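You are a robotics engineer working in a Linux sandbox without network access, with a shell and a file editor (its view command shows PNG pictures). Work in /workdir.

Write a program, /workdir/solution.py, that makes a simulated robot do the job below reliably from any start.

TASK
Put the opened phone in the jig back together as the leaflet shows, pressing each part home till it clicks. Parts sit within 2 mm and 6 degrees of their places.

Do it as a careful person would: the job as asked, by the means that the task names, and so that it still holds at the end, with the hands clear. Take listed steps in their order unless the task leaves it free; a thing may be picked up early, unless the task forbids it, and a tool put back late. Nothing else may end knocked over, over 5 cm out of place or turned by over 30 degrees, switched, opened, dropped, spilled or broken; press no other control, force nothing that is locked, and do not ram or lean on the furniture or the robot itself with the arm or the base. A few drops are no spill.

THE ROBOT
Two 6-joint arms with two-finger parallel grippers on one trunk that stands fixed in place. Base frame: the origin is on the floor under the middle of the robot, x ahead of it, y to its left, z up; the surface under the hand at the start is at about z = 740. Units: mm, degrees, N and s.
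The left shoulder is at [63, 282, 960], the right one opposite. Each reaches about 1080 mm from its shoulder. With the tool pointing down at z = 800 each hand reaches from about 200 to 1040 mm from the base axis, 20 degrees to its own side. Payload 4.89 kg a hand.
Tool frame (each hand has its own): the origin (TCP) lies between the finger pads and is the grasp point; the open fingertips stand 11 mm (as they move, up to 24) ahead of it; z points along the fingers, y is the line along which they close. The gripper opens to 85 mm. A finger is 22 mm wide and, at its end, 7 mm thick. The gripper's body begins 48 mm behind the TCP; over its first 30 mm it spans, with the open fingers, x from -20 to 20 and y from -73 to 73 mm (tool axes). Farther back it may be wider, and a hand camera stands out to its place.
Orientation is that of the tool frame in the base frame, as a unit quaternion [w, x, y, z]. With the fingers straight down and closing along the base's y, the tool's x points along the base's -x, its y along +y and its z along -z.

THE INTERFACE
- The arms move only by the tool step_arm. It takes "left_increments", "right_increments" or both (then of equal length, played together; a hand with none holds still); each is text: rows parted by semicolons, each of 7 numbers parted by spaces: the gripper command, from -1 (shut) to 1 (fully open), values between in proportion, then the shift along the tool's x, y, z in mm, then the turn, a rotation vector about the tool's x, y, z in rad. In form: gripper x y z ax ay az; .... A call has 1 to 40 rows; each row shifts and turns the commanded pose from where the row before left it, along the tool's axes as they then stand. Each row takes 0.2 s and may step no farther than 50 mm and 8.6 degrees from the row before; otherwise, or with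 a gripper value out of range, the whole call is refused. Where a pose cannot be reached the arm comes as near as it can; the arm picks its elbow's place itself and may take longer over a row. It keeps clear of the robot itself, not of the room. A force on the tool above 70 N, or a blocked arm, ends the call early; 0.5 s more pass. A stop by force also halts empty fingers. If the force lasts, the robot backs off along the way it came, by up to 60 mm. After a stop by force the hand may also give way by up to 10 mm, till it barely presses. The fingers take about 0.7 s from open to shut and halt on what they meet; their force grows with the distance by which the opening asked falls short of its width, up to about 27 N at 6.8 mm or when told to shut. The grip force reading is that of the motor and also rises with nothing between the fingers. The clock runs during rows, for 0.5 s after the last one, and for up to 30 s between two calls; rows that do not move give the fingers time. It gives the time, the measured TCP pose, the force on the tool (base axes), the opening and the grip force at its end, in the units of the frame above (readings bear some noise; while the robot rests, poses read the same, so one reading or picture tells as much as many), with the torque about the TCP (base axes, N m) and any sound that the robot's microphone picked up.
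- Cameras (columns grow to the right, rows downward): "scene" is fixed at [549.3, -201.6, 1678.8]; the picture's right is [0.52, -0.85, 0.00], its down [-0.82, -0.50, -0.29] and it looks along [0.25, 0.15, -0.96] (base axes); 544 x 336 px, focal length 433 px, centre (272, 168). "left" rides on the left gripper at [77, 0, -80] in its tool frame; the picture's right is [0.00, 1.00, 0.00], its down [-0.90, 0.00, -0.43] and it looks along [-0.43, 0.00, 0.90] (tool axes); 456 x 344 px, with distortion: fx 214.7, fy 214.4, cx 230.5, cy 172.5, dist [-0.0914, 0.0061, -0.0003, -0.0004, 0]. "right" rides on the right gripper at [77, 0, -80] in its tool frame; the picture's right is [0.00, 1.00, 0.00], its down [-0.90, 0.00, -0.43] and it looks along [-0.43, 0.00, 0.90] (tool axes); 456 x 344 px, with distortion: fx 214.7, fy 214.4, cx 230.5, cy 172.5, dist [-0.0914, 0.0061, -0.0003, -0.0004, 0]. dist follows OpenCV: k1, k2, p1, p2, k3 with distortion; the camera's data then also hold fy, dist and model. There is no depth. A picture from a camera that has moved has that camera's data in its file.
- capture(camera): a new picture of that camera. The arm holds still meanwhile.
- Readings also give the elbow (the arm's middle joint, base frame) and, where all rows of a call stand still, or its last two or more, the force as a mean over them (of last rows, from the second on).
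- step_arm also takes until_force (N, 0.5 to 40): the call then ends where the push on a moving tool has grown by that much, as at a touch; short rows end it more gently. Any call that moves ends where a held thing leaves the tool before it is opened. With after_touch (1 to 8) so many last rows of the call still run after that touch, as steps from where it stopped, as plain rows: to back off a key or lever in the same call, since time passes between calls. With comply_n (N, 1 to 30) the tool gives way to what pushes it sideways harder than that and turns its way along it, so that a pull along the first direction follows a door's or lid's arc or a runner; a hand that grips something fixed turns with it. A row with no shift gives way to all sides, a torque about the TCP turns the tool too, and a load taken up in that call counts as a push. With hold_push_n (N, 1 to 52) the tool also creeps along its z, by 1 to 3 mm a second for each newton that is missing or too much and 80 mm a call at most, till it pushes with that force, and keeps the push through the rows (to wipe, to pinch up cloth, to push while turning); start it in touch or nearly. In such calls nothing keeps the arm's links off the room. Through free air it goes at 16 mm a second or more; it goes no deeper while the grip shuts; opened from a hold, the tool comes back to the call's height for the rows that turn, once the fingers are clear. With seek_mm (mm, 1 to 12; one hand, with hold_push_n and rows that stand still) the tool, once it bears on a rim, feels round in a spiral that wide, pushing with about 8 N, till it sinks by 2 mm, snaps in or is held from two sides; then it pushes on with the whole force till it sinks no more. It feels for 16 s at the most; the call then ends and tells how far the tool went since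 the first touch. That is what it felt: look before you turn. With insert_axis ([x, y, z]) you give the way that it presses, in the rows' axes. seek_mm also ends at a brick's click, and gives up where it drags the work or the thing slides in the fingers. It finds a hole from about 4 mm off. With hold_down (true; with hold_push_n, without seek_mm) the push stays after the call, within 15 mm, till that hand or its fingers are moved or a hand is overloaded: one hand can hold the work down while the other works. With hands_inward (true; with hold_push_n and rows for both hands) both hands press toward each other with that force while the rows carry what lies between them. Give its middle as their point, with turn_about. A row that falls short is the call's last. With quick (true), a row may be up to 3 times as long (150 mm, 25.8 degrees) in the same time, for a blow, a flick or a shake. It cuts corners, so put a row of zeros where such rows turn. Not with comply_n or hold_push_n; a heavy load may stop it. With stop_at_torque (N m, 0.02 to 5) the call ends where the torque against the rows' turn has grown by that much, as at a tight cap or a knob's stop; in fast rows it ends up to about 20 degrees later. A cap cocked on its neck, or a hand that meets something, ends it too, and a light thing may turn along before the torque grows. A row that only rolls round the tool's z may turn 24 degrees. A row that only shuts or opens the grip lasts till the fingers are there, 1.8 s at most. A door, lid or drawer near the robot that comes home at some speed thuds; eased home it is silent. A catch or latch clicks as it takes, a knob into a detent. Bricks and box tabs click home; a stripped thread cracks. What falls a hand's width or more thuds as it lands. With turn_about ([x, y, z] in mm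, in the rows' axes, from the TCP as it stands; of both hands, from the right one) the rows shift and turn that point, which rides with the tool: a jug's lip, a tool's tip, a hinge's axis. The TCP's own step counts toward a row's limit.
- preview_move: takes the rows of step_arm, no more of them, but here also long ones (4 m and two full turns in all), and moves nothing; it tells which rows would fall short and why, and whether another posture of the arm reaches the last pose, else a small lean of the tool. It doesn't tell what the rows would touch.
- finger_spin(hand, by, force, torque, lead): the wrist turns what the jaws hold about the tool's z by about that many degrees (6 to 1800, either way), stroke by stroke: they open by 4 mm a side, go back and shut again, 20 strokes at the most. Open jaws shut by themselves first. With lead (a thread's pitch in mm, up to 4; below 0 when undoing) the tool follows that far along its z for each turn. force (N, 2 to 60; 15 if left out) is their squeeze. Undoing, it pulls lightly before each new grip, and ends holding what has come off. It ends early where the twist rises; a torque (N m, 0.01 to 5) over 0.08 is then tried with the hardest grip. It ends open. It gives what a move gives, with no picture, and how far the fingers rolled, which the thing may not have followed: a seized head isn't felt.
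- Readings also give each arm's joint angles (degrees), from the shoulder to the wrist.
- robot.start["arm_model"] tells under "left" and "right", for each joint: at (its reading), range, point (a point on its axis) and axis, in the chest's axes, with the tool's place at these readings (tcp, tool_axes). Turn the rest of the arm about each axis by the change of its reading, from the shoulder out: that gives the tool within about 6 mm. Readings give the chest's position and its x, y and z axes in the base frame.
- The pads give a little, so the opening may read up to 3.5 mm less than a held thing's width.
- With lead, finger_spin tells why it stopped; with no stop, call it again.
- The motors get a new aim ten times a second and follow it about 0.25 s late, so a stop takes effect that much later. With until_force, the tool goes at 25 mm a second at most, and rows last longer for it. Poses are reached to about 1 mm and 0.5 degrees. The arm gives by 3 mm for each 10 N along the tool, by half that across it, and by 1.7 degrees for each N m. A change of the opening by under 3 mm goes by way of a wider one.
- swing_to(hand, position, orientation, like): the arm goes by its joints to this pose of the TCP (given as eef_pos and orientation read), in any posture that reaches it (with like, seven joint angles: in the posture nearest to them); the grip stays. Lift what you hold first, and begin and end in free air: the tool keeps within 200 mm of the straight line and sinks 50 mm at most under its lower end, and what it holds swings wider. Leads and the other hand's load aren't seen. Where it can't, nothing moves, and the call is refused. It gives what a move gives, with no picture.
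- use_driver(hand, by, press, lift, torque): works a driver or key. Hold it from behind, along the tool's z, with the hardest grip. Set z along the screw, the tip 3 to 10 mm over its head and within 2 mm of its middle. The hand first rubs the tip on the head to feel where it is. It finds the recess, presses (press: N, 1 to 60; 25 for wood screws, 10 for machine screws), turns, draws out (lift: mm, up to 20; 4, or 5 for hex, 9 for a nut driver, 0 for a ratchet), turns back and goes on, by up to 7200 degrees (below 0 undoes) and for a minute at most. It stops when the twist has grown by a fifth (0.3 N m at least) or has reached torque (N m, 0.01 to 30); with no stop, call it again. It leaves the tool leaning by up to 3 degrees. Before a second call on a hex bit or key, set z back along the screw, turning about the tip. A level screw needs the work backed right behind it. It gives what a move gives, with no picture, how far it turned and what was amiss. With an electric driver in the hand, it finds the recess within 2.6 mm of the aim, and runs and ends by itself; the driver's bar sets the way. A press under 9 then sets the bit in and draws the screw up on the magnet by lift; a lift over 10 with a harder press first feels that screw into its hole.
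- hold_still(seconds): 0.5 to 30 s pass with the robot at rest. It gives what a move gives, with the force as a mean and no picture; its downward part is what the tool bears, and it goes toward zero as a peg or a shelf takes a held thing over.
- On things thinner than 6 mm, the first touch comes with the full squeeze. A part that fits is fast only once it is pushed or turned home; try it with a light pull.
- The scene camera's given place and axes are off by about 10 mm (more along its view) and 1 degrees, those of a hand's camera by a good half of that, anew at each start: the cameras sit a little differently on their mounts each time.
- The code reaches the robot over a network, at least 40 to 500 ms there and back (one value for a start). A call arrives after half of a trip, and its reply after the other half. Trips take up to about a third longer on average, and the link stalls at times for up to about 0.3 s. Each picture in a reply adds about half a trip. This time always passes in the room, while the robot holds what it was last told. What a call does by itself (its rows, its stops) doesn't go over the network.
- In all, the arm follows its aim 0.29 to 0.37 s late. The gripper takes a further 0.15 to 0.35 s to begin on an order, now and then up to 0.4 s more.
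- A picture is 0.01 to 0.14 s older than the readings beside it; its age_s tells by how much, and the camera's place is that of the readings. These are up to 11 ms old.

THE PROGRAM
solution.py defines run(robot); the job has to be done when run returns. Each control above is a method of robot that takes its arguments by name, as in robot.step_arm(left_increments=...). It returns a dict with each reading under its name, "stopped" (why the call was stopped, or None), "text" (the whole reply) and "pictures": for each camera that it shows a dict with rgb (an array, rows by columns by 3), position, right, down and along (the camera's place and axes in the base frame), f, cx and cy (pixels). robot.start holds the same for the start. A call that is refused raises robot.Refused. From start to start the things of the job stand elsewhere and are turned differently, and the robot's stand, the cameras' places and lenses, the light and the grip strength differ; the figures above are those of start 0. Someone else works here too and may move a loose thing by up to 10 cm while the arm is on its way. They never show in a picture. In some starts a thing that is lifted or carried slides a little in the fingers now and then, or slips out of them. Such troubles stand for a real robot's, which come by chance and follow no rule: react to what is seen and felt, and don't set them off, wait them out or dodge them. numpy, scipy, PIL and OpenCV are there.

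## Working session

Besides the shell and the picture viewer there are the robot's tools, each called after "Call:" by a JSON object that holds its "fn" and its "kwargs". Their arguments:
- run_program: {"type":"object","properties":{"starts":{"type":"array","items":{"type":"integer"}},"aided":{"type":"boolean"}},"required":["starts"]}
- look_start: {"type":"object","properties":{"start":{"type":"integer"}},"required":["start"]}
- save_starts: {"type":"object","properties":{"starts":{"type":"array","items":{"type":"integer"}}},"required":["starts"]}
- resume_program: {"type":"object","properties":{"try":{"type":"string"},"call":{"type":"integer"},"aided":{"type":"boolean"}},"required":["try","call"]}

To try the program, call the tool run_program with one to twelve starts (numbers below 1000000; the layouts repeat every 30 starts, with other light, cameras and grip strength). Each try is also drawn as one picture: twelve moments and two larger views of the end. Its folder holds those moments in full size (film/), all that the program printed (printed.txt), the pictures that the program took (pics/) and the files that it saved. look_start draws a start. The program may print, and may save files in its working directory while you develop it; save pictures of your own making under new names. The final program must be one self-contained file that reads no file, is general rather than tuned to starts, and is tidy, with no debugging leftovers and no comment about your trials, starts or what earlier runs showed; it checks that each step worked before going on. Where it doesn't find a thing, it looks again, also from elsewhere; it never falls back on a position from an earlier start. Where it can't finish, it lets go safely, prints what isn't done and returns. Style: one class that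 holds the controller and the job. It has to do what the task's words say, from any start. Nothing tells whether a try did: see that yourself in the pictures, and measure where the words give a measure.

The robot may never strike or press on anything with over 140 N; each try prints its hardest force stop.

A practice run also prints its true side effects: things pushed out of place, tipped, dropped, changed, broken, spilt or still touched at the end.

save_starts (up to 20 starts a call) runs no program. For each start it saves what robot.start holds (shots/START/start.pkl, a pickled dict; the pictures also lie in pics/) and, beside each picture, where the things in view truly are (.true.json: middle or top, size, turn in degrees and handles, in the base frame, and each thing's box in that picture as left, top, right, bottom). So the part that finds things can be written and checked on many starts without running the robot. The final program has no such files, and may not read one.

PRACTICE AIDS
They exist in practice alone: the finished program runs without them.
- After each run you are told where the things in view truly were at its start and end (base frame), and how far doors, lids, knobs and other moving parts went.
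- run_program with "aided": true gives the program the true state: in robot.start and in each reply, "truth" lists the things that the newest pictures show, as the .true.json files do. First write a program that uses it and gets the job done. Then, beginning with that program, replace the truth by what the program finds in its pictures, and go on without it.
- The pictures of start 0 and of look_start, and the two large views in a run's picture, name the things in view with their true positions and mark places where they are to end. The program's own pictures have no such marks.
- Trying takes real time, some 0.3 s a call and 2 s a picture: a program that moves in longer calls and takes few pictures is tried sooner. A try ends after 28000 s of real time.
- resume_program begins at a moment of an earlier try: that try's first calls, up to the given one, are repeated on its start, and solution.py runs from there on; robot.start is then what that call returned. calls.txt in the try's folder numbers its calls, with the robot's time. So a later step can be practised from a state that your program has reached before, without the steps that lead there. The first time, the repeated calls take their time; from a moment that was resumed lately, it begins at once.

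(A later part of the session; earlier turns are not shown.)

```bash
cd /workdir && cat src/c_vis.py
```

```text
# ---------------------------------------------------------------- measuring in pictures

OPPONENTS = np.float32([[0.58, 0.58, 0.58], [1.4, 0, -1.4], [0.8, -1.6, 0.8]])
TILTS = [at(yaw=way) @ at(lean=angle) @ at(yaw=-way)
         for angle, count in ((0, 1), (13, 6), (26, 12), (40, 12))
         for way in range(0, 360, 360 // count)]


def replace(record, **fields):
    return Record(**{**vars(record), **fields})


def log_colour(rgb):
    return np.log(np.asarray(rgb, np.float32) + 12)


def fingertip(opening):
    """How far the fingertips stand beyond the TCP."""
    return np.sqrt(57.15 ** 2 - (opening / 2 - 5.5) ** 2) - 32.9


def project(view, points):
    q = carry(inv(view.camera), points)
    fx, fy, cx, cy, k1, k2, p1, p2 = view.lens
    x, y = np.moveaxis(q[..., :2] / np.maximum(q[..., 2:], 1), -1, 0)
    r = x * x + y * y
    radial = 1 + k1 * r + k2 * r * r
    return np.stack([cx + fx * (x * radial + 2 * p1 * x * y + p2 * (r + 2 * x * x)),
                     cy + fy * (y * radial + 2 * p2 * x * y + p1 * (r + 2 * y * y))], -1)


def in_sight(view, points, margin=1.0):
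    """Which points lie in the picture and are not hidden by the hand's own fingers."""
    u, v = np.moveaxis(project(view, points), -1, 0)
    eye = carry(inv(view.hand), view.camera[:3, 3])
    ray = carry(inv(view.hand), points) - eye
    to_tips = (-fingertip(view.opening) - margin - eye[2]) / np.minimum(ray[..., 2], -1)
    to_far_side = (11 + margin - eye[0]) / np.maximum(ray[..., 0], 1)
    last = eye + np.minimum(np.minimum(to_tips, to_far_side), 1)[..., None] * ray
    hidden = (last[..., 0] > -11 - margin) & (abs(last[..., 1]) > view.opening / 2 - margin)
    height, width = view.image.shape[:2]
    return (u > 3) & (u < width - 4) & (v > 3) & (v < height - 45) & ~hidden


def sample(view, points):
    pixels = project(view, points).astype(np.float32)
    return cv2.remap(view.image, pixels[..., 0], pixels[..., 1], cv2.INTER_CUBIC,
                     borderMode=cv2.BORDER_REPLICATE)


def edges_of(drawing, ground):
    """Points along a drawing's edges, with their normals, walls and contrasts (0 if unknown)."""
    outlines = [patch[0].astype(np.float32) for patch in drawing]
    ground = ground or (np.nan,) * 3
    colours = [log_colour(patch[2] or ground) for patch in drawing] + [log_colour(ground)]

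    def patch_at(point):
        for index in reversed(range(len(outlines))):
            if cv2.pointPolygonTest(outlines[index], tuple(map(float, point)), False) > 0:
                return index
        return -1

    rows = []
    for index, (outline, height, _, wall) in enumerate(drawing):
        for a, b in zip(outline, np.roll(outline, -1, 0)) if wall is not None else ():
            length = norm(b - a)
            along = (b - a) / length
            normal = np.array([along[1], -along[0]])
            count = int(np.clip(length - 1, 1, 24))
            for offset in (np.arange(count) - (count - 1) / 2) * (length - 1) / count:
                point = (a + b) / 2 + offset * along
                outside = patch_at(point + 0.2 * normal)
                contrast = colours[index] - colours[outside]
                if patch_at(point - 0.2 * normal) == index > outside and not norm(contrast) < 0.15:
                    rows.append([*point, height, *normal, 0, *contrast, wall,
                                 min(1, length / count), index])
    rows = np.nan_to_num(rows)
    return Record(points=rows[:, :3], normals=rows[:, 3:6], contrast=rows[:, 6:9],
                  wall=rows[:, 9], weight=rows[:, 10], patch=rows[:, 11])


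def trace(view, edges, pose, reach):
    """Seeks each edge point along its normal: the offsets, and how they vary with the pose."""
    ray = carry(inv(pose), view.camera[:3, 3]) - edges.points
    slant = (ray * edges.normals).sum(1) / ray[:, 2]
    grain = np.maximum(norm(ray, axis=1) / 130, 1)
    steps = np.outer(grain, np.arange(-reach - 0.3, reach + 0.31, 0.1))
    across = edges.points[:, None] + steps[..., None] * edges.normals[:, None]
    along = np.cross(edges.normals, (0, 0, 1))[:, None]
    profile = sum(sample(view, carry(pose, across + side * along)) for side in (-0.3, 0, 0.3)) / 3
    profile = profile / (profile.mean(1, keepdims=True) + 12)
    slope = -gaussian_filter1d(profile, 2.5, axis=1, order=1, mode="nearest")[:, 3:-3]
    seen, wanted = slope @ OPPONENTS.T, edges.contrast @ OPPONENTS.T
    likeness = (((seen * wanted[:, None]).sum(-1) + 1e-9)
                / (norm(seen, axis=2) * norm(wanted, axis=1)[:, None] + 1e-9))
    slope = norm(slope, axis=2) * np.clip(2 * likeness, 0, 1)
    peak, each = slope.argmax(1), np.arange(len(slope))
    inner = np.clip(peak, 1, slope.shape[1] - 2)
    a, b, c = (slope[each, inner + i] for i in (-1, 0, 1))
    offset = steps[each, inner + 3] + 0.05 * grain * (a - c) / np.minimum(a + c - 2 * b, -1e-9)
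    usable = in_sight(view, carry(pose, edges.points)) & (slant * edges.wall < 0.3)
    found = usable & (peak == inner) & (b > 0.004 + 0.012 * norm(edges.contrast, axis=1))
    pull = edges.normals - np.outer(slant, (0, 0, 1))
    return Record(offset=offset / grain, usable=usable, found=found, weight=edges.weight,
                  rates=np.c_[pull, np.cross(edges.points, pull)] / grain[:, None])


def fit(views, edges, guess, slack, reaches=(2, 1.3, 0.8, 0.8)):
    """Moves a drawing onto the edges in the views. Slack tells how far off the guess may be.

    Returns the pose and the share of the edges in sight that agree with it.
    """
    stiffness = 1 / np.r_[slack[:3], np.radians(slack[3:])] ** 2
    pose = guess
    for reach in reaches:
        traces = [trace(view, edges, pose, reach) for view in views]
        offset, usable, found, rates, weight = (
            np.concatenate([getattr(one, key) for one in traces])
            for key in ("offset", "usable", "found", "rates", "weight"))
        step, drift = np.zeros(6), difference(guess, pose)
        for scale in np.geomspace(reach, 0.25, 8):
            trust = found * weight / (1 + ((offset - rates @ step) / scale) ** 2) / 0.4 ** 2
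            step = np.linalg.solve(rates.T @ (rates * trust[:, None]) + np.diag(stiffness),
                                   rates.T @ (offset * trust) - stiffness * drift)
        pose = pose @ nudge(step)
    agree = found & (abs(offset - rates @ step) < 0.45)
    return pose, weight[agree].sum() / max(weight[usable].sum(), 0.2 * weight.sum() / len(views))


def radius_of(drawing):
    return max(norm(patch[0], axis=1).max() for patch in drawing)


def slopes(rgb, softness):
    """Smoothed gradients of brightness and hue, in x and in y."""
    image = cv2.GaussianBlur(log_colour(np.maximum(rgb, 0)) @ OPPONENTS.T, (0, 0), softness)
    both = [cv2.Sobel(image, cv2.CV_32F, i, 1 - i, scale=1 / 8) for i in (1, 0)]
    return np.dstack(both).transpose(2, 0, 1).copy()


def render(drawing, ground, yaw, pixel):
    """The drawing from above, with its origin in the middle pixel."""
    fine = 5
    outlines = [patch[0] @ at(yaw=yaw)[:2, :2].T / pixel for patch in drawing]
    half = np.ceil(abs(np.vstack(outlines)).max(0) + 3).astype(int)
    image = np.full((*(fine * (2 * half[::-1] + 1)), 3), ground, np.uint8)
    for outline, patch in zip(outlines, drawing):
        corners = np.round(((outline + half) * fine + fine // 2) * 16).astype(np.int32)
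        cv2.fillPoly(image, [corners], patch[2] or ground, shift=4)
    return cv2.resize(image, tuple(map(int, 2 * half + 1)), interpolation=cv2.INTER_AREA)


def match(view, drawing, ground, centre, span, yaws, count=1):
    """The best places for a drawing in the plane of the pose centre: a list of (score, pose)."""
    radius = radius_of(drawing)
    grain = norm(view.camera[:3, 3] - centre[:3, 3]) / view.lens[0]
    pixel = np.clip(radius / 20, grain, 2 * grain)
    steps = np.arange(-(span + radius) // pixel - 8, (span + radius) // pixel + 9) * pixel
    grid = carry(centre, np.stack([*np.meshgrid(steps, steps), np.zeros((len(steps),) * 2)], -1))
    seen = in_sight(view, grid, 4)
    if seen.sum() < 200:
        return []
    left, top, width, height = cv2.boundingRect(seen.astype(np.uint8))
    window = np.s_[top:top + height, left:left + width]
    grid, seen = grid[window], seen[window]
    found = slopes(sample(view, grid), 0.8)
    found *= seen / (norm(found, axis=0) + 0.06)
    shape = [next_fast_len(int(side + radius / pixel + 6), True) for side in seen.shape]
    found = rfft2(found, shape)
    scores, best_yaw = np.full(seen.shape, -1.0), np.zeros(seen.shape)
    for yaw in yaws:
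        wanted = slopes(render(drawing, ground, yaw, pixel), 0.8)
        size = norm(wanted, axis=0)
        wanted = rfft2(wanted / (size + 0.15), shape)
        score = np.roll(irfft2((found * wanted.conj()).sum(0), shape),
                        np.array(size.shape) // 2, (0, 1))[:height, :width]
        score /= (size / (size + 0.15)).sum()
        best_yaw[score > scores] = yaw
        scores = np.maximum(scores, score)
    scores[norm(grid - centre[:3, 3], axis=-1) > span] = -1
    hits = []
    for _ in range(count):
        spot = np.unravel_index(scores.argmax(), scores.shape)
        hits.append((scores[spot], at(*grid[spot], yaw_of(centre) + best_yaw[spot])))
        scores[norm(grid - grid[spot], axis=-1) < radius] = -1
    return hits


def best(hits):
    return max(hits, key=lambda hit: hit[0])


def level_grid(reach_x, reach_y, pixel):
    steps = [np.arange(-(reach // pixel), reach // pixel + 1) * pixel for reach in (reach_x, reach_y)]
    return np.stack(np.meshgrid(*steps, [0]), -1)[:, :, 0]


def ridges(rgb, floor):
    """Edges whatever their sign: complex numbers, turned twice as far as the edge."""
    x, y = np.split(slopes(rgb, 0.8), 2)
    doubled = ((x + 1j * y) ** 2).sum(0)
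    return (doubled / (np.sqrt(abs(doubled)) + floor) ** 2).astype(np.complex64)


def sweep(views, drawing, centre):
    """For each tilt, the best pose of a drawing near a place, on any ground: (score, pose)."""
    radius = radius_of(drawing)
    pixel, span, yaws = max(0.65, radius / 20), 10 + 0.4 * radius, range(0, 360, 8)
    flat = level_grid(*[span + radius + 3 * pixel] * 2, pixel)
    inside, shape = np.nonzero(norm(flat, axis=-1) < span), [next_fast_len(len(flat))] * 2
    wanted = []
    for yaw in yaws:
        image = ridges(render(drawing, (255, 0, 255), yaw, pixel), 0.05)
        padded = np.pad(image / abs(image).sum(), [(0, shape[0] - n) for n in image.shape])
        wanted.append(fft2(np.roll(padded, -(np.array(image.shape) // 2), (0, 1))).conj())
    softness = 0.45 * pixel * views[0].lens[0] / norm((views[0].camera - centre)[:3, 3]) - 0.4
    views = [replace(view, image=cv2.GaussianBlur(view.image, (0, 0), max(softness, 0.01)))
             for view in views]
    hits = []
    for tilt in (tilt for tilt in TILTS if radius * slope_of(tilt) < 36):
        layers = []
        for z in np.arange(-13, 13, 2.5 * pixel):
            plane = centre @ tilt @ at(z=z)
            grid = carry(plane, flat)
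            seen = [in_sight(view, grid, 3) for view in views]
            found = sum(ridges(sample(view, grid), 0.02) * mask for view, mask in zip(views, seen))
            found /= np.maximum(sum(seen), 2)
            scores = ifft2(fft2(found, shape) * wanted).real[:, inside[0], inside[1]]
            turn, spot = np.unravel_index(scores.argmax(), scores.shape)
            layers.append((scores.max(), plane @ at(*flat[inside][spot], yaws[turn])))
        hits.append(best(layers))
    return hits


def locate(views, drawing, centre):
    """The pose of a drawing that lies near a place in any way: (merit, pose)."""
    hits = sorted(sweep(views, drawing, centre), key=lambda hit: 0.15 * slope_of(hit[1]) - hit[0])
    edges, fits = edges_of(drawing, None), []
    reaches = (*np.geomspace(1.5 + radius_of(drawing) / 9, 1.3, 4), 0.8, 0.8)
    for score, guess in hits[:10]:
        pose, share = fit(views, edges, guess, (3, 3, 4, 8, 8, 6), reaches)
        fits.append((score + share - 0.3 * slope_of(pose), pose))
    return best(fits)


def likeness(views, drawing, pose):
    """How well the marks within a drawing's outline correlate with what the views show there."""
    pixel = max(0.4, radius_of(drawing) / 40)
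    wanted = render(drawing, drawing[0][2], 0, pixel)
    body = render([(*patch[:2], patch[2] and (255,) * 3) for patch in drawing], (0,) * 3, 0, pixel)
    grid = carry(pose, level_grid(*(np.array(wanted.shape[1::-1]) / 2 * pixel), pixel))
    inner = cv2.erode(body[..., 0], None, iterations=3) > 250
    marks = []
    for image, mask in [(wanted, inner)] + [
            (sample(view, grid).clip(0), inner & in_sight(view, grid, 3)) for view in views]:
        image = log_colour(image) * mask[..., None]
        near, far = (cv2.GaussianBlur(image, (0, 0), softness) / (
            cv2.GaussianBlur(mask * 1.0, (0, 0), softness)[..., None] + 1e-6) for softness in (1, 5))
        marks.append((near - far) * mask[..., None])
    seen = sum(marks[1:])
    return (marks[0] * seen).sum() / (norm(marks[0]) * norm(seen) + 1e-9)


def changes(before, after, stale, grid):
    """How much two views from one place differ at a grid's points, outside a stale outline."""
    mask = np.zeros(before.image.shape[:2], np.float32)
    cv2.fillPoly(mask, [project(before, stale).astype(np.int32)], 1)
    mask = sample(replace(before, image=cv2.dilate(mask, None, iterations=5)), grid)
    valid = in_sight(before, grid, 6) & (mask < 0.5)
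    old, new = (cv2.GaussianBlur(log_colour(sample(view, grid).clip(0)) @ OPPONENTS.T, (0, 0), 0.7)
                for view in (before, after))
    new -= np.median((new - old)[valid], 0)
    beyond = np.maximum(new - cv2.dilate(old, None), cv2.erode(old, None) - new).max(-1)
    return np.clip(beyond / 0.1 - 0.4, 0, 1) * valid
```

```bash
cd /workdir && sed -n 1,480p src/d_job.py
```

```text
# ---------------------------------------------------------------- how each part is handled

def describe(name, seat, rest, period, grips, presses, clear, depth=4.0, ground=BLACK, base=None):
    """seat: its top face when home, in the frame of the handset or of its base part.
    rest: the height of that face over the handset's floor while it waits on its rest.
    period: the turn after which it looks the same; 0 if it is round.
    grips: (turn of the hand, width, x, y). presses: (turn of the hand, x, y, height).
    clear: how high the fingertips stay as they open, to spare the parts beside the seat.
    depth: how far the fingertips reach below its top face.
    ground: the colour around its seat.
    """
    drawing = DRAWINGS[name]
    length, width = np.ptp(drawing[0][0], axis=0)
    pinches = grips if length > OPEN else [(0, width, 0, 0), (90, length, 0, 0)]
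    back = [(outline[::-1] * (1, -1), height, colour, wall)
            for outline, height, colour, wall in drawing[:1] + [p for p in drawing if not p[2]]]
    return Record(name=name, seat=at(*seat), rest=rest, period=period, grips=grips,
                  pinches=pinches, presses=presses, clear=clear, depth=depth, ground=ground,
                  base=base, drawing=drawing, back=back, radius=radius_of(drawing),
                  outline=np.insert(drawing[0][0], 2, 0, 1), thickness=drawing[0][3])


OPEN = 85
PARTS = [
    describe("small camera", (-60.9, 17.6, 3.5), 3.5, 90, [(0, 8, 5, 0)], [(0, 6, 0, 0)],
             2.8, depth=3.5),
    describe("earpiece", (-61.1, 0, 3), 3, 180, [(0, 14, 5.5, 0)], [(0, 6, -1, 0)],
             4, depth=3.6),
    describe("port board", (57.5, -7.8, 1.1), 1.1, 360, [(0, 38, -3, 0), (90, 14, 0, -7)],
             [(90, -1, 0, 2.2), (90, -1, -8, 0)], 4),
    describe("coin motor", (56.9, 21.3, 3), 2.8, 0, [(0, 10, -3, 0)], [(90, 0, -3, 0)],
             4, depth=3.6),
    describe("main board", (-5.55, 0, 1.1), 1.1, 360, [(0, 56, -24, 0), (90, 44.2, -25.4, 0)],
             [(90, -24, 0, 1.4), (0, -20, 12, 1.4)], 4),
    describe("small can", (-39.5, -18.2, 2.4), 0.8, 180, [(90, 13, 0, 0)], [(90, 0, 1, 0)],
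             3.3, ground=BOARD, base="main board"),
    describe("large can", (-17.3, 15.9, 2.4), 0.8, 180, [(90, 22, 0, 2)], [(0, 0, 0, 0)],
             3.3, ground=BOARD, base="main board"),
    describe("large camera", (-39.4, 0, 4), 3.8, 90, [(0, 11, 0, 0)], [(0, 0, 0, 0)],
             4.2, ground=BOARD, base="main board"),
    describe("sim card", (-16.9, -15.4, 1.4), 1, 360, [(0, 15, 0, 0), (90, 22, 0, 0)],
             [(0, 0, 0, 0)], 4.2, ground=(92, 94, 94), base="main board"),
    describe("camera cover", (-51.9, -0.1, 5.3), 1, 360, [(90, 30, 0, 0)],
             [(0, 0, 0, 0), (0, 0, 16, 0), (0, 0, -16, 0)], 4.3),
    describe("loudspeaker", (57.6, 0.3, 5.4), 1.7, 360, [(90, 18, 0, 0)],
             [(90, 0, 0, 0), (90, 0, 15, 0), (90, 0, -15, 0)], 4.2, ground=DARK),
    describe("battery", (20, -7.65, 5), 5.2, 360, [(0, 44, 0, 0), (90, 52, 0, 0)],
             [(90, 0, 0, 0), (90, -14, 0, 0), (90, 14, 0, 0)], 3.6, depth=4.5),
    describe("back cover", (0, 0.2, 7), 6.9, 360, [(0, 68, 0, 0), (0, 68, 25, 0), (0, 68, -25, 0)],
             [(90, 0, 0, 0), (90, -40, 0, 0), (90, 40, 0, 0)], 0, depth=4.2, ground=JIG),
]

FLOOR_GUESS = 753           # the handset's floor, a little over the bench
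BENCH = -13                 # height of the bench over that floor
TRAVEL = 38                 # height of the TCP over that floor between places
FREE = (10, -135)           # the free bench before the jig
ATTEMPTS = 18               # tries to get a part into its seat
SQUEEZE = 4                 # by how much the opening asked falls short of a part's width
STROKE = 4.6                # a smaller change of the opening would go by way of a wider one
EASING = ((1.3, 1.5, 3.5), (2, 1.6, 4.2), (3.5, 1.8, 4.8), (5, 1.9, 5.5))
GROUNDS = (TRAY, MAT, JIG, PLATE, BOARD, BLACK, DARK)
AROUND = ((-200, -80), (-200, 90), (0, 90), (200, 90), (200, -50))
FARTHER = ((0, -90), (-200, -220), (0, -220), (200, -200))
TOOL, FLIP = np.diag([-1.0, 1, -1, 1]), np.diag([1.0, -1, -1, 1])
CAMERA = frame((-77, 0, 80), Rotation.from_matrix(
    np.transpose([(0, 1, 0), (0.9023, 0, 0.4311), (0.4311, 0, -0.9023)])).as_matrix())
SIDE = {"left": 1, "right": -1}


class PhoneAssembly:
    """Drives the arms, looks through the hand cameras and does the job."""

    def __init__(self, robot):
        self.robot = robot
        self.reply = robot.start
        self.hand = "right"
        self.asked = {hand: OPEN for hand in SIDE}
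        self.sounds = []
        self.mounts = {}
        self.handset = at(z=FLOOR_GUESS)
        self.sightings = {}
        self.before = None
        self.tried = []
        self.seated = {}
        self.held = None

    # ------------------------------------------------------------ the arms

    def reading(self, name):
        return self.reply[f"{self.hand}_{name}"]

    def pose(self):
        w, x, y, z = self.reading("orientation")
        return frame(self.reading("eef_pos"), Rotation.from_quat((x, y, z, w)).as_matrix()) @ TOOL

    def arm_for(self, hand, pose):
        """The azimuth of the arm's plane and the shoulder-to-wrist distance for a hand pose."""
        shoulder = np.add(self.reply["chest position"], (60, 420 * SIDE[hand], 0))
        wrist = carry(pose, (0, 0, 242)) - shoulder
        azimuth = np.arctan2(wrist[1], wrist[0]) + SIDE[hand] * np.arcsin(133 / norm(wrist[:2]))
        ahead = np.array([np.cos(azimuth), np.sin(azimuth), 0])
        link = np.cross(np.cross((0, 0, 1), ahead), pose[:3, 2])
        joint = wrist - 100 * link / norm(link)
        return np.degrees(azimuth), np.hypot(joint @ ahead, joint[2])

    def reaches(self, hand, pose):
        azimuth, stretch = self.arm_for(hand, pose)
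        return stretch < 808 and abs(wrap(yaw_of(pose) - azimuth)) < 165

    def bearing(self, hand, pose):
        """The direction from a shoulder to a place."""
        return np.degrees(np.arctan2(pose[1, 3] - 420 * SIDE[hand], pose[0, 3] - 60))

    def listen(self, reply):
        for line in reply["text"].splitlines():
            if line.startswith("heard:"):
                self.sounds += [word.strip() for word in line[6:].split(",")]
        return reply

    def send(self, steps, openings=None, **options):
        """Plays steps in the hand's axes; tells whether something stopped them."""
        openings = [self.asked[self.hand]] * len(steps) if openings is None else openings
        rows = [" ".join(f"{value:.5f}" for value in
                         (np.clip(opening / 42.5 - 1, -1, 1), *step * np.tile((-1, 1, -1), 2)))
                for step, opening in zip(steps, openings)]
        self.asked[self.hand] = openings[-1]
        for first in range(0, len(rows), 40):
            increments = {f"{self.hand}_increments": "; ".join(rows[first:first + 40])}
            self.reply = self.listen(self.robot.step_arm(**increments, **options))
            if self.reply["stopped"]:
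                return True
        return False

    def move(self, target, stride=40, pause=0, sweep=7.8, **options):
        """Goes straight to a pose, turning the way that the wrist's range allows."""
        start = self.pose()
        middle = self.arm_for(self.hand, target)[0]
        yaws = [middle + wrap(yaw_of(pose) - middle) for pose in (start, target)]
        leans = [(at(yaw=-yaw) @ pose)[:3, :3] for yaw, pose in zip(yaws, (start, target))]
        swing = Rotation.from_matrix(leans[0].T @ leans[1]).as_rotvec()
        shift = target[:3, 3] - start[:3, 3]
        angle = np.hypot(yaws[1] - yaws[0], np.degrees(norm(swing)))
        count = int(max(norm(shift) / stride, angle / sweep)) + 1
        path = [at(*(start[:3, 3] + s * shift), (1 - s) * yaws[0] + s * yaws[1])
                @ frame(axes=leans[0] @ Rotation.from_rotvec(s * swing).as_matrix())
                for s in np.linspace(0, 1, count + 1)]
        steps = [difference(a, b) for a, b in zip(path, path[1:])]
        return self.send(steps + [np.zeros(6)] * pause, **options)

    def rise(self, height, stride=40, **options):
        return self.move(at(z=height) @ self.pose(), stride, **options)

    def travel(self, target, pause=0):
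        """Goes to a pose by way of a height that clears the bench; tells whether it got there."""
        level = self.handset[2, 3] + TRAVEL
        if self.pose()[2, 3] < level - 3 and self.rise(level - self.pose()[2, 3], 10):
            return False
        low = target[2, 3] < level - 1
        if self.move(at(z=low * (level - target[2, 3])) @ target, pause=pause * (not low)):
            return False
        return not (low and self.move(target, 5, pause, until_force=4))

    def settle(self, target, tolerance=0.45):
        """Corrects the pose until the fingertips stand right; tells whether a touch stopped it."""
        tips = (0, 0, -fingertip(self.reading("opening")))
        for attempt in range(14):
            error = carry(target, tips) - carry(self.pose(), tips)
            error_here = error @ at(yaw=yaw_of(target))[:3, :3]
            step = difference(self.pose(), target)
            askew = np.degrees(norm(step[3:])) > 0.6
            if abs(error_here).max() < tolerance + 0.02 * attempt and not askew:
                break
            step = step if askew else np.r_[error @ self.pose()[:3, :3], 0, 0, 0]
            if self.send([step, np.zeros(6)], until_force=4):
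                return True
        return False

    def fingers(self, opening, **options):
        self.send([np.zeros(6)] * 5, [opening] * 5, **options)

    def park(self):
        """Lifts the hand and draws it back to its own side."""
        self.rise(max(0, self.handset[2, 3] + 120 - self.pose()[2, 3]))
        self.move(at(400, 500 * SIDE[self.hand], 1030))

    def change_to(self, hand):
        if hand != self.hand:
            self.park()
            self.hand = hand
        if hand not in self.mounts:
            self.calibrate()

    # ------------------------------------------------------------ the cameras

    def picture(self):
        data = self.listen(self.robot.capture(camera=self.hand))["pictures"][self.hand]
        axes = Rotation.from_matrix(np.c_[data["right"], data["down"], data["along"]])
        offset, correction = self.mounts.get(self.hand, (np.zeros(3), np.eye(4)))
        given = frame(data["position"] + offset, axes.as_matrix())
        return Record(image=data["rgb"].astype(np.float32), camera=given @ correction,
                      hand=given @ inv(CAMERA), opening=self.reading("opening"),
                      lens=(data["f"], data["fy"], data["cx"], data["cy"], *data["dist"][:4]))

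    def look(self, place, yaw, distance, angle, lean=0):
        """Takes a picture that shows a place at an angle from the fingers' direction."""
        for lean in range(lean, 41, 4):
            hand = at(*place[:3, 3], yaw, lean) @ at(lean=angle) @ at(z=distance)
            hand = hand @ at(lean=-angle) @ at(*-CAMERA[:3, 3])
            hand[2, 3] = max(hand[2, 3], self.handset[2, 3] + TRAVEL)
            if self.reaches(self.hand, hand):
                self.travel(hand, pause=2)
                return self.picture()
        return None

    def find_handset(self):
        """Looks over the bench from high up until the handset in its jig shows."""
        for x, y in ((640, 0), (640, -250), (640, 250), (420, 0), (420, -250), (420, 250)):
            place = at(x, y, FLOOR_GUESS)
            view = self.look(place, 0, 330, 10)
            hits = view and match(view, HANDSET, JIG, place, 330, range(-180, 180, 5))
            if hits and hits[0][0] > 0.4:
                self.handset = hits[0][1]
                return
        raise RuntimeError("the handset was not found")

    def handset_drawing(self):
        """The handset with its seated parts; their own edges are left out."""
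        return HANDSET + [(carry(self.seated[part.name], part.outline)[:, :2], 0,
                           part.drawing[0][2], None) for part in PARTS if part.name in self.seated]

    def calibrate(self):
        """Finds how the hand's camera sits, and the handset's pose, from views all round it."""
        drawing = self.handset_drawing()
        edges = edges_of(drawing, JIG)
        marks = np.array([(x, y, 0) for x in (-60, 0, 60) for y in (-35, 0, 35)])
        facing = yaw_of(self.handset) + 90 * round(
            (self.bearing(self.hand, self.handset) - yaw_of(self.handset)) / 90)
        views, pixels, offsets = [], [], []
        self.asked[self.hand] = OPEN
        for turn, lean, aside in ((0, -24, 0), (-90, -24, 0), (-90, 24, 0), (0, 24, 0),
                                  (90, 24, 0), (90, -24, 0), (0, -8, 70), (0, -8, -70)):
            place = at(*self.handset[:3, 3], facing + turn) @ at(y=aside)
            view = self.look(place, facing + turn, 165, 12, lean)
            if view is None:
                continue
            offsets.append((self.pose() @ CAMERA - view.camera)[:3, 3])
            hits = [hit for z in range(-24, 25, 6) for hit in
                    match(view, drawing, JIG, at(z=z) @ self.handset, 40, range(-6, 7, 2))]
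            pose, share = fit([view], edges, best(hits)[1], (5, 5, 10, 2, 2, 3),
                              (3, 2, 2, 1.3, 0.8, 0.8))
            if share > 0.6:
                views.append(view)
                pixels.append(project(view, carry(pose, marks)))
        if len(views) < 6:
            raise RuntimeError(f"the {self.hand} camera did not show the handset well")
        offset = np.mean(offsets, 0)

        def errors(x):
            corners = carry(self.handset @ at(*x[6:]), marks)
            return np.ravel([project(Record(camera=at(*offset) @ view.camera @ nudge(x),
                                            lens=view.lens), corners) - seen
                             for view, seen in zip(views, pixels)])

        x = least_squares(errors, np.zeros(10), loss="soft_l1", f_scale=0.3, x_scale="jac").x
        sd = errors(x).std()
        self.mounts[self.hand] = offset, nudge(x)
        self.handset = self.handset @ at(*x[6:])
        self.note("calibrated", x, sd, len(views), offset)

    def note(self, *things):
        pass

    def survey(self, parts, places, grounds=(TRAY,)):
        """Looks down on places and notes where the parts may lie, the likeliest first."""
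        self.asked[self.hand] = OPEN
        hits = {part.name: [] for part in parts}
        for place in (self.handset @ at(*place) for place in places):
            view = self.look(place, yaw_of(self.handset) + 90, 215, 12)
            for part in parts if view else ():
                yaws = range(0, part.period or 1, int(np.clip(150 / part.radius, 5, 15)))
                level = at(*place[:2, 3], self.handset[2, 3] + part.rest, yaw_of(self.handset))
                for ground in grounds:
                    hits[part.name] += match(view, part.drawing, ground, level, 150, yaws, 3)
        for part in sorted(parts, key=lambda part: -part.radius):
            ranked = sorted(hits[part.name],
                            key=lambda hit: 0.2 * self.covered(part, hit[1]) - hit[0])
            self.sightings[part.name] = []
            for score, pose in ranked:
                if score > 0.33 and all(norm((pose - other)[:2, 3]) > 8
                                        for other in self.sightings[part.name]):
                    self.sightings[part.name].append(pose)

    def covered(self, part, pose):
        """Whether a place lies on a larger part, whose marks may look like this one."""
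        for other in PARTS:
            if other.radius > part.radius and self.sightings.get(other.name):
                x, y, _ = carry(inv(self.sightings[other.name][0]), pose[:3, 3])
                outline = other.drawing[0][0].astype(np.float32)
                if cv2.pointPolygonTest(outline, (x, y), True) > -2:
                    return True
        return False

    def remember(self, part, rest):
        """Pictures the bench along a part's way, so that it can be found should it fall."""
        self.asked[self.hand] = OPEN
        places = (self.handset @ at(*FREE), self.handset, (self.handset + rest) / 2, rest)
        views = [self.look(place, yaw_of(self.handset) + 90, 215, 20) for place in places]
        self.before = Record(views=list(filter(None, views)), rest=carry(rest, part.outline))

    def changed_places(self, part):
        """The three places where the bench has changed most since the part left its rest."""
        self.asked[self.hand] = OPEN
        grids = np.array([carry(self.handset @ at(z=z), level_grid(360, 240, 1.5))
                          for z in (-10, -3, 4)])
        scores = np.zeros(grids.shape[:3])
        for view in self.before.views:
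            self.travel(view.hand, pause=2)
            now = self.picture()
            scores += [cv2.GaussianBlur(changes(view, now, self.before.rest, grid), (0, 0),
                                        part.radius / 3) for grid in grids]
        places = []
        for _ in range(3):
            spot = np.unravel_index(scores.argmax(), scores.shape)
            places.append(at(*grids[spot]))
            self.note("changed", part.name, scores[spot], places[-1])
            scores[norm(grids - grids[spot], axis=-1) < 1.5 * part.radius + 8] = 0
        return places

    def view_of(self, part, pose, turn):
        self.asked[self.hand] = OPEN
        return self.look(pose, self.bearing(self.hand, pose) + turn,
                         max(135, 2.4 * part.radius), 24)

    def rests(self, part, pose):
        """Whether a part lies face up, level and as high as on its rest."""
        return (abs(self.handset[2, 3] + part.rest - pose[2, 3]) < 2
                and part.radius * slope_of(pose) < 2.5 and pose[2, 2] > 0)

    def measure(self, part, guess):
        """Measures a part on its rest, from two sides; None if it does not lie so."""
        views, spots = [], []
        for turn in (30, -30):
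            view = self.view_of(part, guess, turn)
            yaws = range(-12, 13, 3) if part.period else [0]
            hits = [(*hit, ground) for ground in GROUNDS if view
                    for hit in match(view, part.drawing, ground, guess, 14, yaws)]
            if not hits:
                return None
            score, guess, ground = best(hits)
            views.append(view)
            spots.append(guess[:3, 3])
        guess = at(*crossing([view.camera[:3, 3] for view in views], spots), yaw_of(guess))
        edges, spin = edges_of(part.drawing, ground), 6 if part.period else 0.01
        pose, share = fit(views, edges, guess, (3, 3, 4, 12, 12, spin), (3, 2, 1.3, 0.8, 0.8))
        self.note("measured", part.name, score, share, pose, 0, GROUNDS.index(ground))
        if score + share < 1.22 or not self.rests(part, pose):
            return None
        guess = at(*pose[:2, 3], self.handset[2, 3] + part.rest, yaw_of(pose))
        return fit(views, edges, guess, (3, 3, 0.1, 0.01, 0.01, spin))[0]

    def examine(self, part, guess, either_face=False):
        """Measures a part that may lie in any way, from four sides; None if it is not there."""
        views = list(filter(None, (self.view_of(part, guess, turn) for turn in (80, 30, -30, -80))))
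        others = [seen[0] for name, seen in self.sightings.items() if seen and name != part.name]
        for drawing in (part.drawing, part.back)[:(1 + either_face) * (len(views) > 1)]:
            merit, pose = locate(views, drawing, at(*guess[:2, 3], self.handset[2, 3]))
            alike = likeness(views, part.drawing, pose)
            self.note("examined", part.name, merit, alike if drawing is part.drawing else -1, pose)
            if any(norm((pose - other)[:3, 3]) < 3 for other in others):
                continue
            lowest = self.handset[2, 3] + BENCH + part.thickness
            if pose[2, 3] < lowest + 1:
                pose = at(*pose[:2, 3], lowest, yaw_of(pose))
            if drawing is part.back and merit > 1.05:
                return pose @ FLIP
            if alike > 0.3 and merit + 0.6 * alike > 1.45:
                return pose
        return None

    def seat(self, part):
        return self.handset @ self.seated.get(part.base, np.eye(4)) @ part.seat

    def inspect(self, part):
        """Looks straight down on a part's seat; gives the part's pose there, or None."""
        seat = self.seat(part)
        self.asked[self.hand] = 0
        view = self.look(seat, yaw_of(self.handset) + 90, 128 + 0.3 * part.radius, 4, -4)
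        hits = view and match(view, part.drawing, part.ground, seat, 5,
                              range(-15, 16, 3) if part.period else [0])
        if not hits:
            return None
        pose, share = fit([view], edges_of(part.drawing, part.ground), hits[0][1],
                          (2, 2, 0.01, 0.01, 0.01, 8 if part.period else 0.01))
        self.note("inspected", part.name, hits[0][0], share, pose)
        if hits[0][0] + share < 1:
            pose = self.examine(part, seat)
        return None if pose is None else at(*pose[:2, 3], seat[2, 3], yaw_of(pose))

    def near(self, part, pose, distance, angle):
        """Whether a part lies within a distance and an angle of its seat."""
        offset = inv(self.seat(part)) @ pose
        return (norm(offset[:2, 3]) < distance and offset[2, 2] > 0
                and abs(wrap(yaw_of(offset), part.period or 1)) < angle)

    def recognise(self, part):
        """Measures a part at the places noted for it; None if it is at none of them."""
        for guess in self.sightings[part.name][:3]:
            if not self.tried:
                self.remember(part, guess)
            pose = None if self.tried else self.measure(part, guess)
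            pose = self.examine(part, guess) if pose is None else pose
            if pose is not None:
                return pose
        return None

    def find(self, part):
        """Seeks a part where last seen, where the bench has changed, then farther and farther.

        Notes the place where it most likely lies, and gives its pose if it was made out.
        """
        self.change_to("right")
        places, pose = self.sightings[part.name][:1], self.recognise(part)
        if pose is None and self.tried:
            places = self.changed_places(part)
            for place in places:
                pose = self.examine(part, place, place is places[0]) if pose is None else pose
        waiting = [other for other in PARTS if other.name not in self.seated]
        for search in ((waiting, AROUND), ([part], AROUND + FARTHER, GROUNDS)):
            if pose is None:
                self.survey(*search)
                pose = self.recognise(part)
        if pose is None and not places:
            raise RuntimeError(f"the {part.name} was not found")
        if pose is None and not self.tried:
            pose = self.examine(part, places[0], either_face=True)
        self.sightings[part.name] = [places[0] if pose is None else pose]
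        return pose

    # ------------------------------------------------------------ handling a part

    def plan(self, part, pose, pinch):
        """The best way to grip a part, or to pinch it with the leant fingertips' corners."""
        hands, least = SIDE, 20 * pinch
        if pose[2, 2] < 0:
            hands, least, pose = ["right"], 32, pose @ FLIP
        seat, outward = self.seat(part), yaw_of(self.handset) + 90
        grips, spins = part.pinches if pinch else part.grips, range(0, 360, part.period or 30)
        ways = []
        for hand, rank, spin, flip in product(hands, range(len(grips)), spins, (0, 180)):
            turn, width, x, y = grips[rank]
            lies = pose @ at(yaw=spin)
            for lean in range(least, 41, 2):
                grip = at(x, y, 0, turn + flip, lean) @ at(
                    min(lean / 4, 5), 0, fingertip(width) - part.depth)
                if pinch:
                    grip = (at(x, y, -part.depth, turn + flip) @ at(-1, lean=lean)
                            @ at(11, 0, fingertip(width)))
                target = lies @ grip
                away = abs(wrap(yaw_of(target) - outward))
                if (away < 125 and target[2, 0] > 0.26 * pinch - 0.01 and target[2, 2] > 0.72
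                        and self.reaches(hand, target) and self.reaches(hand, seat @ grip)):
                    repeats = sum((abs(target[:3, 1] @ old[:3, 1]) > 0.9)
                                  + 0.5 * (target[:3, 0] @ old[:3, 0] > 0.9)
                                  for old in self.tried[1:])
                    cost = (lean + away / 40 + 3 * rank + 4 * (hand != self.hand)
                            + abs(wrap(yaw_of(lies) - yaw_of(seat))) / 60
                            + 80 * abs(target[2, 1]) + 15 * repeats)
                    ways.append(Record(cost=cost, hand=hand, width=width, grip=grip, lies=lies,
                                       pinch=pinch))
                    break
        return min(ways, key=lambda way: way.cost, default=None)

    def holding(self):
        return -2 < self.reading("opening") - self.held.width < 2

    def pick(self, part, pose):
        """Takes a part and lifts it a little; tells whether it is in the fingers."""
        way = (not self.tried and self.rests(part, pose) and self.plan(part, pose, False)
               or self.plan(part, pose, True))
        if way is None:
```

```bash
cd /workdir && sed -n 481,1000p src/d_job.py
```

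```text
            return False
        self.change_to(way.hand)
        target, pinch = way.lies @ way.grip, way.pinch
        self.asked[self.hand] = way.width + (6 if pinch else 7)
        self.tried.append(target)
        touched = (not self.travel(way.lies @ at(z=9) @ way.grip)
                   or self.settle(way.lies @ at(z=7) @ way.grip, 0.6 if pinch else 1)
                   or self.move(target, 0.5 if pinch else 1.5, until_force=2.5)
                   or self.settle(target))
        if touched and (not pinch or difference(target, self.pose())[2] > part.depth + 1):
            self.note("blocked", part.name, difference(target, self.pose())[:3])
            self.rise(8, 4)
            return False
        if not pinch:
            self.centre(way.width)
            self.fingers(way.width + 6)
            self.settle(target, 0.6)
        push = {"hold_push_n": 4} if touched else {}
        self.fingers(way.width + 1.3, **push)
        self.fingers(way.width - SQUEEZE, **push)
        x, _, z = difference(target, self.pose())[:3]
        self.held = Record(width=way.width, pose=inv(way.grip @ at(x, 0, z)))
        self.note("gripped", part.name, way, np.array([x, _, z]))
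        return not self.rise(8, 3) and self.holding()

    def centre(self, width):
        """Closes the fingers lightly, which sets a part square and midway between them."""
        self.fingers(width - 1.7 + STROKE)
        self.fingers(width - 1.7)

    def put(self, part):
        """Lets the held part down into its seat; tells whether it got there."""
        target = self.seat(part) @ at(z=1.6) @ inv(self.held.pose)
        corners = carry(target, [(x, 0, -fingertip(self.held.width)) for x in (-11, 11)])
        target = at(z=max(0, self.handset[2, 3] + part.clear - corners[:, 2].min())) @ target
        if not (self.travel(at(z=5) @ target, pause=1) and self.holding()):
            return False
        self.note("over", part.name)
        self.settle(at(z=4) @ target, 0.8)
        if self.move(target, 0.5, until_force=2):
            target[2, 3] = self.pose()[2, 3] + 0.6
            self.note("touched", part.name)
        self.settle(target)
        self.note("releasing", part.name)
        self.release()
        return True

    def turn_over(self, part):
        """Stands the held part on the free bench, past upright, so that it falls face up."""
        free, height = self.handset @ at(*FREE, BENCH), 60 + 1.3 * part.radius
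        above = at(*free[:2, 3], free[2, 3] + height, self.bearing(self.hand, free) - 110)
        if not (self.rise(above[2, 3] - self.pose()[2, 3], 10) or self.move(above)
                or self.move(above @ at(lean=-72))):
            self.rise(22 - height, 1, until_force=2)
            self.note("turned", part.name)
            self.fingers(self.held.width + 12)
            self.held = None
            self.move(self.pose() @ at(z=part.radius), 5)
            self.rise(60, 10)
        self.move(above)

    def stir(self, part, attempt):
        """Feels for the top of a part that lies too awkwardly to be taken, and nudges it aside."""
        place = self.sightings[part.name][0]
        yaw = self.bearing(self.hand, place) + wrap(70 * attempt, 180)
        self.touch(at(*place[:2, 3], self.handset[2, 3] + BENCH, yaw), (0, 0, 0, 2.5), 40, 0.6, 1.5)
        top, aside = self.pose(), (8 + min(part.radius, 12)) * (-1) ** attempt
        self.note("stirring", attempt)
        self.rise(5)
        self.move(top @ at(0, aside, 5), 5, until_force=3)
        self.rise(-6.5, 0.5, until_force=1.5)
        self.move(self.pose() @ at(0, -1.4 * aside), 1.5, until_force=5)
        self.note("stirred", attempt)
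        self.rise(8, 4)

    def release(self):
        self.fingers(self.reading("opening") + STROKE)
        self.held = None
        self.rise(8, 4)

    def let_go(self):
        """Sets down, right below the hand, whatever is still between the fingers."""
        if self.held and self.holding():
            self.rise(-45, 0.8, until_force=2)
            self.release()
        self.held = None

    def touch(self, place, spot, height, stride, force):
        """Brings the shut fingertips down on a spot of a part, until they bear on it."""
        turn, x, y, z = spot
        target = place @ at(x, y, z + fingertip(0) + height, turn)
        self.asked[self.hand] = 0
        if self.travel(target) and not self.settle(target, 0.8):
            self.rise(-height - 2, stride, until_force=force)

    def slide(self, part, pose, push):
        """Draws a part that lies a little off toward its seat, under a light fingertip."""
        seat = self.seat(part)
        yaw = wrap(yaw_of(pose) - yaw_of(seat), part.period or 1e-6)
        lies = at(*pose[:2, 3], seat[2, 3], yaw_of(seat) + yaw)
        self.touch(lies, part.presses[0], 6, 0.25, 1.2)
        self.note("sliding", part.name)
        self.move(seat @ inv(lies) @ self.pose(), 0.4, pause=2, sweep=1.5, hold_push_n=push)
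        self.note("slid", part.name)
        self.rise(6, 6)

    def press(self, part):
        """Presses a part with the shut fingertips; tells whether it clicked."""
        clicks = self.clicks()
        for spot in part.presses:
            self.touch(self.seat(part), spot, 4.5, 0.5, 3)
            if self.clicks() == clicks:
                self.send([np.zeros(6)] * 4, hold_push_n=8)
            self.note("pressed", part.name)
            self.rise(6, 6)
            if self.clicks() > clicks:
                return True
        return False

    def ease_home(self, part, clicks):
        """Checks how a part lies in its seat, sets it right and presses it until it clicks."""
        for push, distance, angle in EASING:
            pose = self.inspect(part) if self.clicks() == clicks else None
            if pose is None or not self.near(part, pose, 7, 25):
                return
            if not (self.near(part, pose, distance, angle) and self.press(part)):
                self.slide(part, pose, push)

    def clicks(self):
        return self.sounds.count("snap")

    def mend(self):
        """Presses the seated parts again, the last first, while one was heard to come loose."""
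        suspects = [part for part in PARTS if part.name in self.seated]
        while self.clicks() - self.sounds.count("pop") < len(self.seated):
            if not suspects:
                raise RuntimeError("a part came loose and did not click home again")
            self.press(suspects.pop())

    def assemble(self, part):
        """Lays a part in its seat, as often as that takes, and presses it home."""
        self.tried, clicks, misses = [], self.clicks(), 0
        for attempt in range(ATTEMPTS):
            pose = self.find(part)
            if pose is None or misses == 2:
                self.stir(part, attempt)
                misses = 0
            elif attempt % 2 and self.near(part, pose, 7, 25):
                self.ease_home(part, clicks)
            elif self.pick(part, pose):
                self.sightings[part.name], clicks, misses = [], self.clicks(), 0
                if pose[2, 2] < 0:
                    self.turn_over(part)
                elif self.put(part):
                    self.sightings[part.name] = [self.seat(part)]
                    self.ease_home(part, clicks)
                else:
                    self.note("lost", part.name)
            else:
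                self.note("missed", part.name)
                misses += 1
            self.let_go()
            if self.clicks() > clicks:
                break
        else:
            raise RuntimeError(f"the {part.name} did not click home")
        pose = self.inspect(part)
        pose = self.seat(part) if pose is None else pose
        self.sightings[part.name] = [pose]
        self.seated[part.name] = inv(self.handset) @ pose
        self.note("done", part.name, self.near(part, pose, 2, 6))
        self.mend()

    def run(self):
        self.hand = "left"
        self.park()
        self.hand = "right"
        try:
            self.find_handset()
            self.calibrate()
            self.survey(PARTS, AROUND)
            for part in PARTS:
                self.assemble(part)
        except RuntimeError as trouble:
            print("Not done:", trouble)
            self.let_go()
        self.park()


def run(robot):
    PhoneAssembly(robot).run()
```

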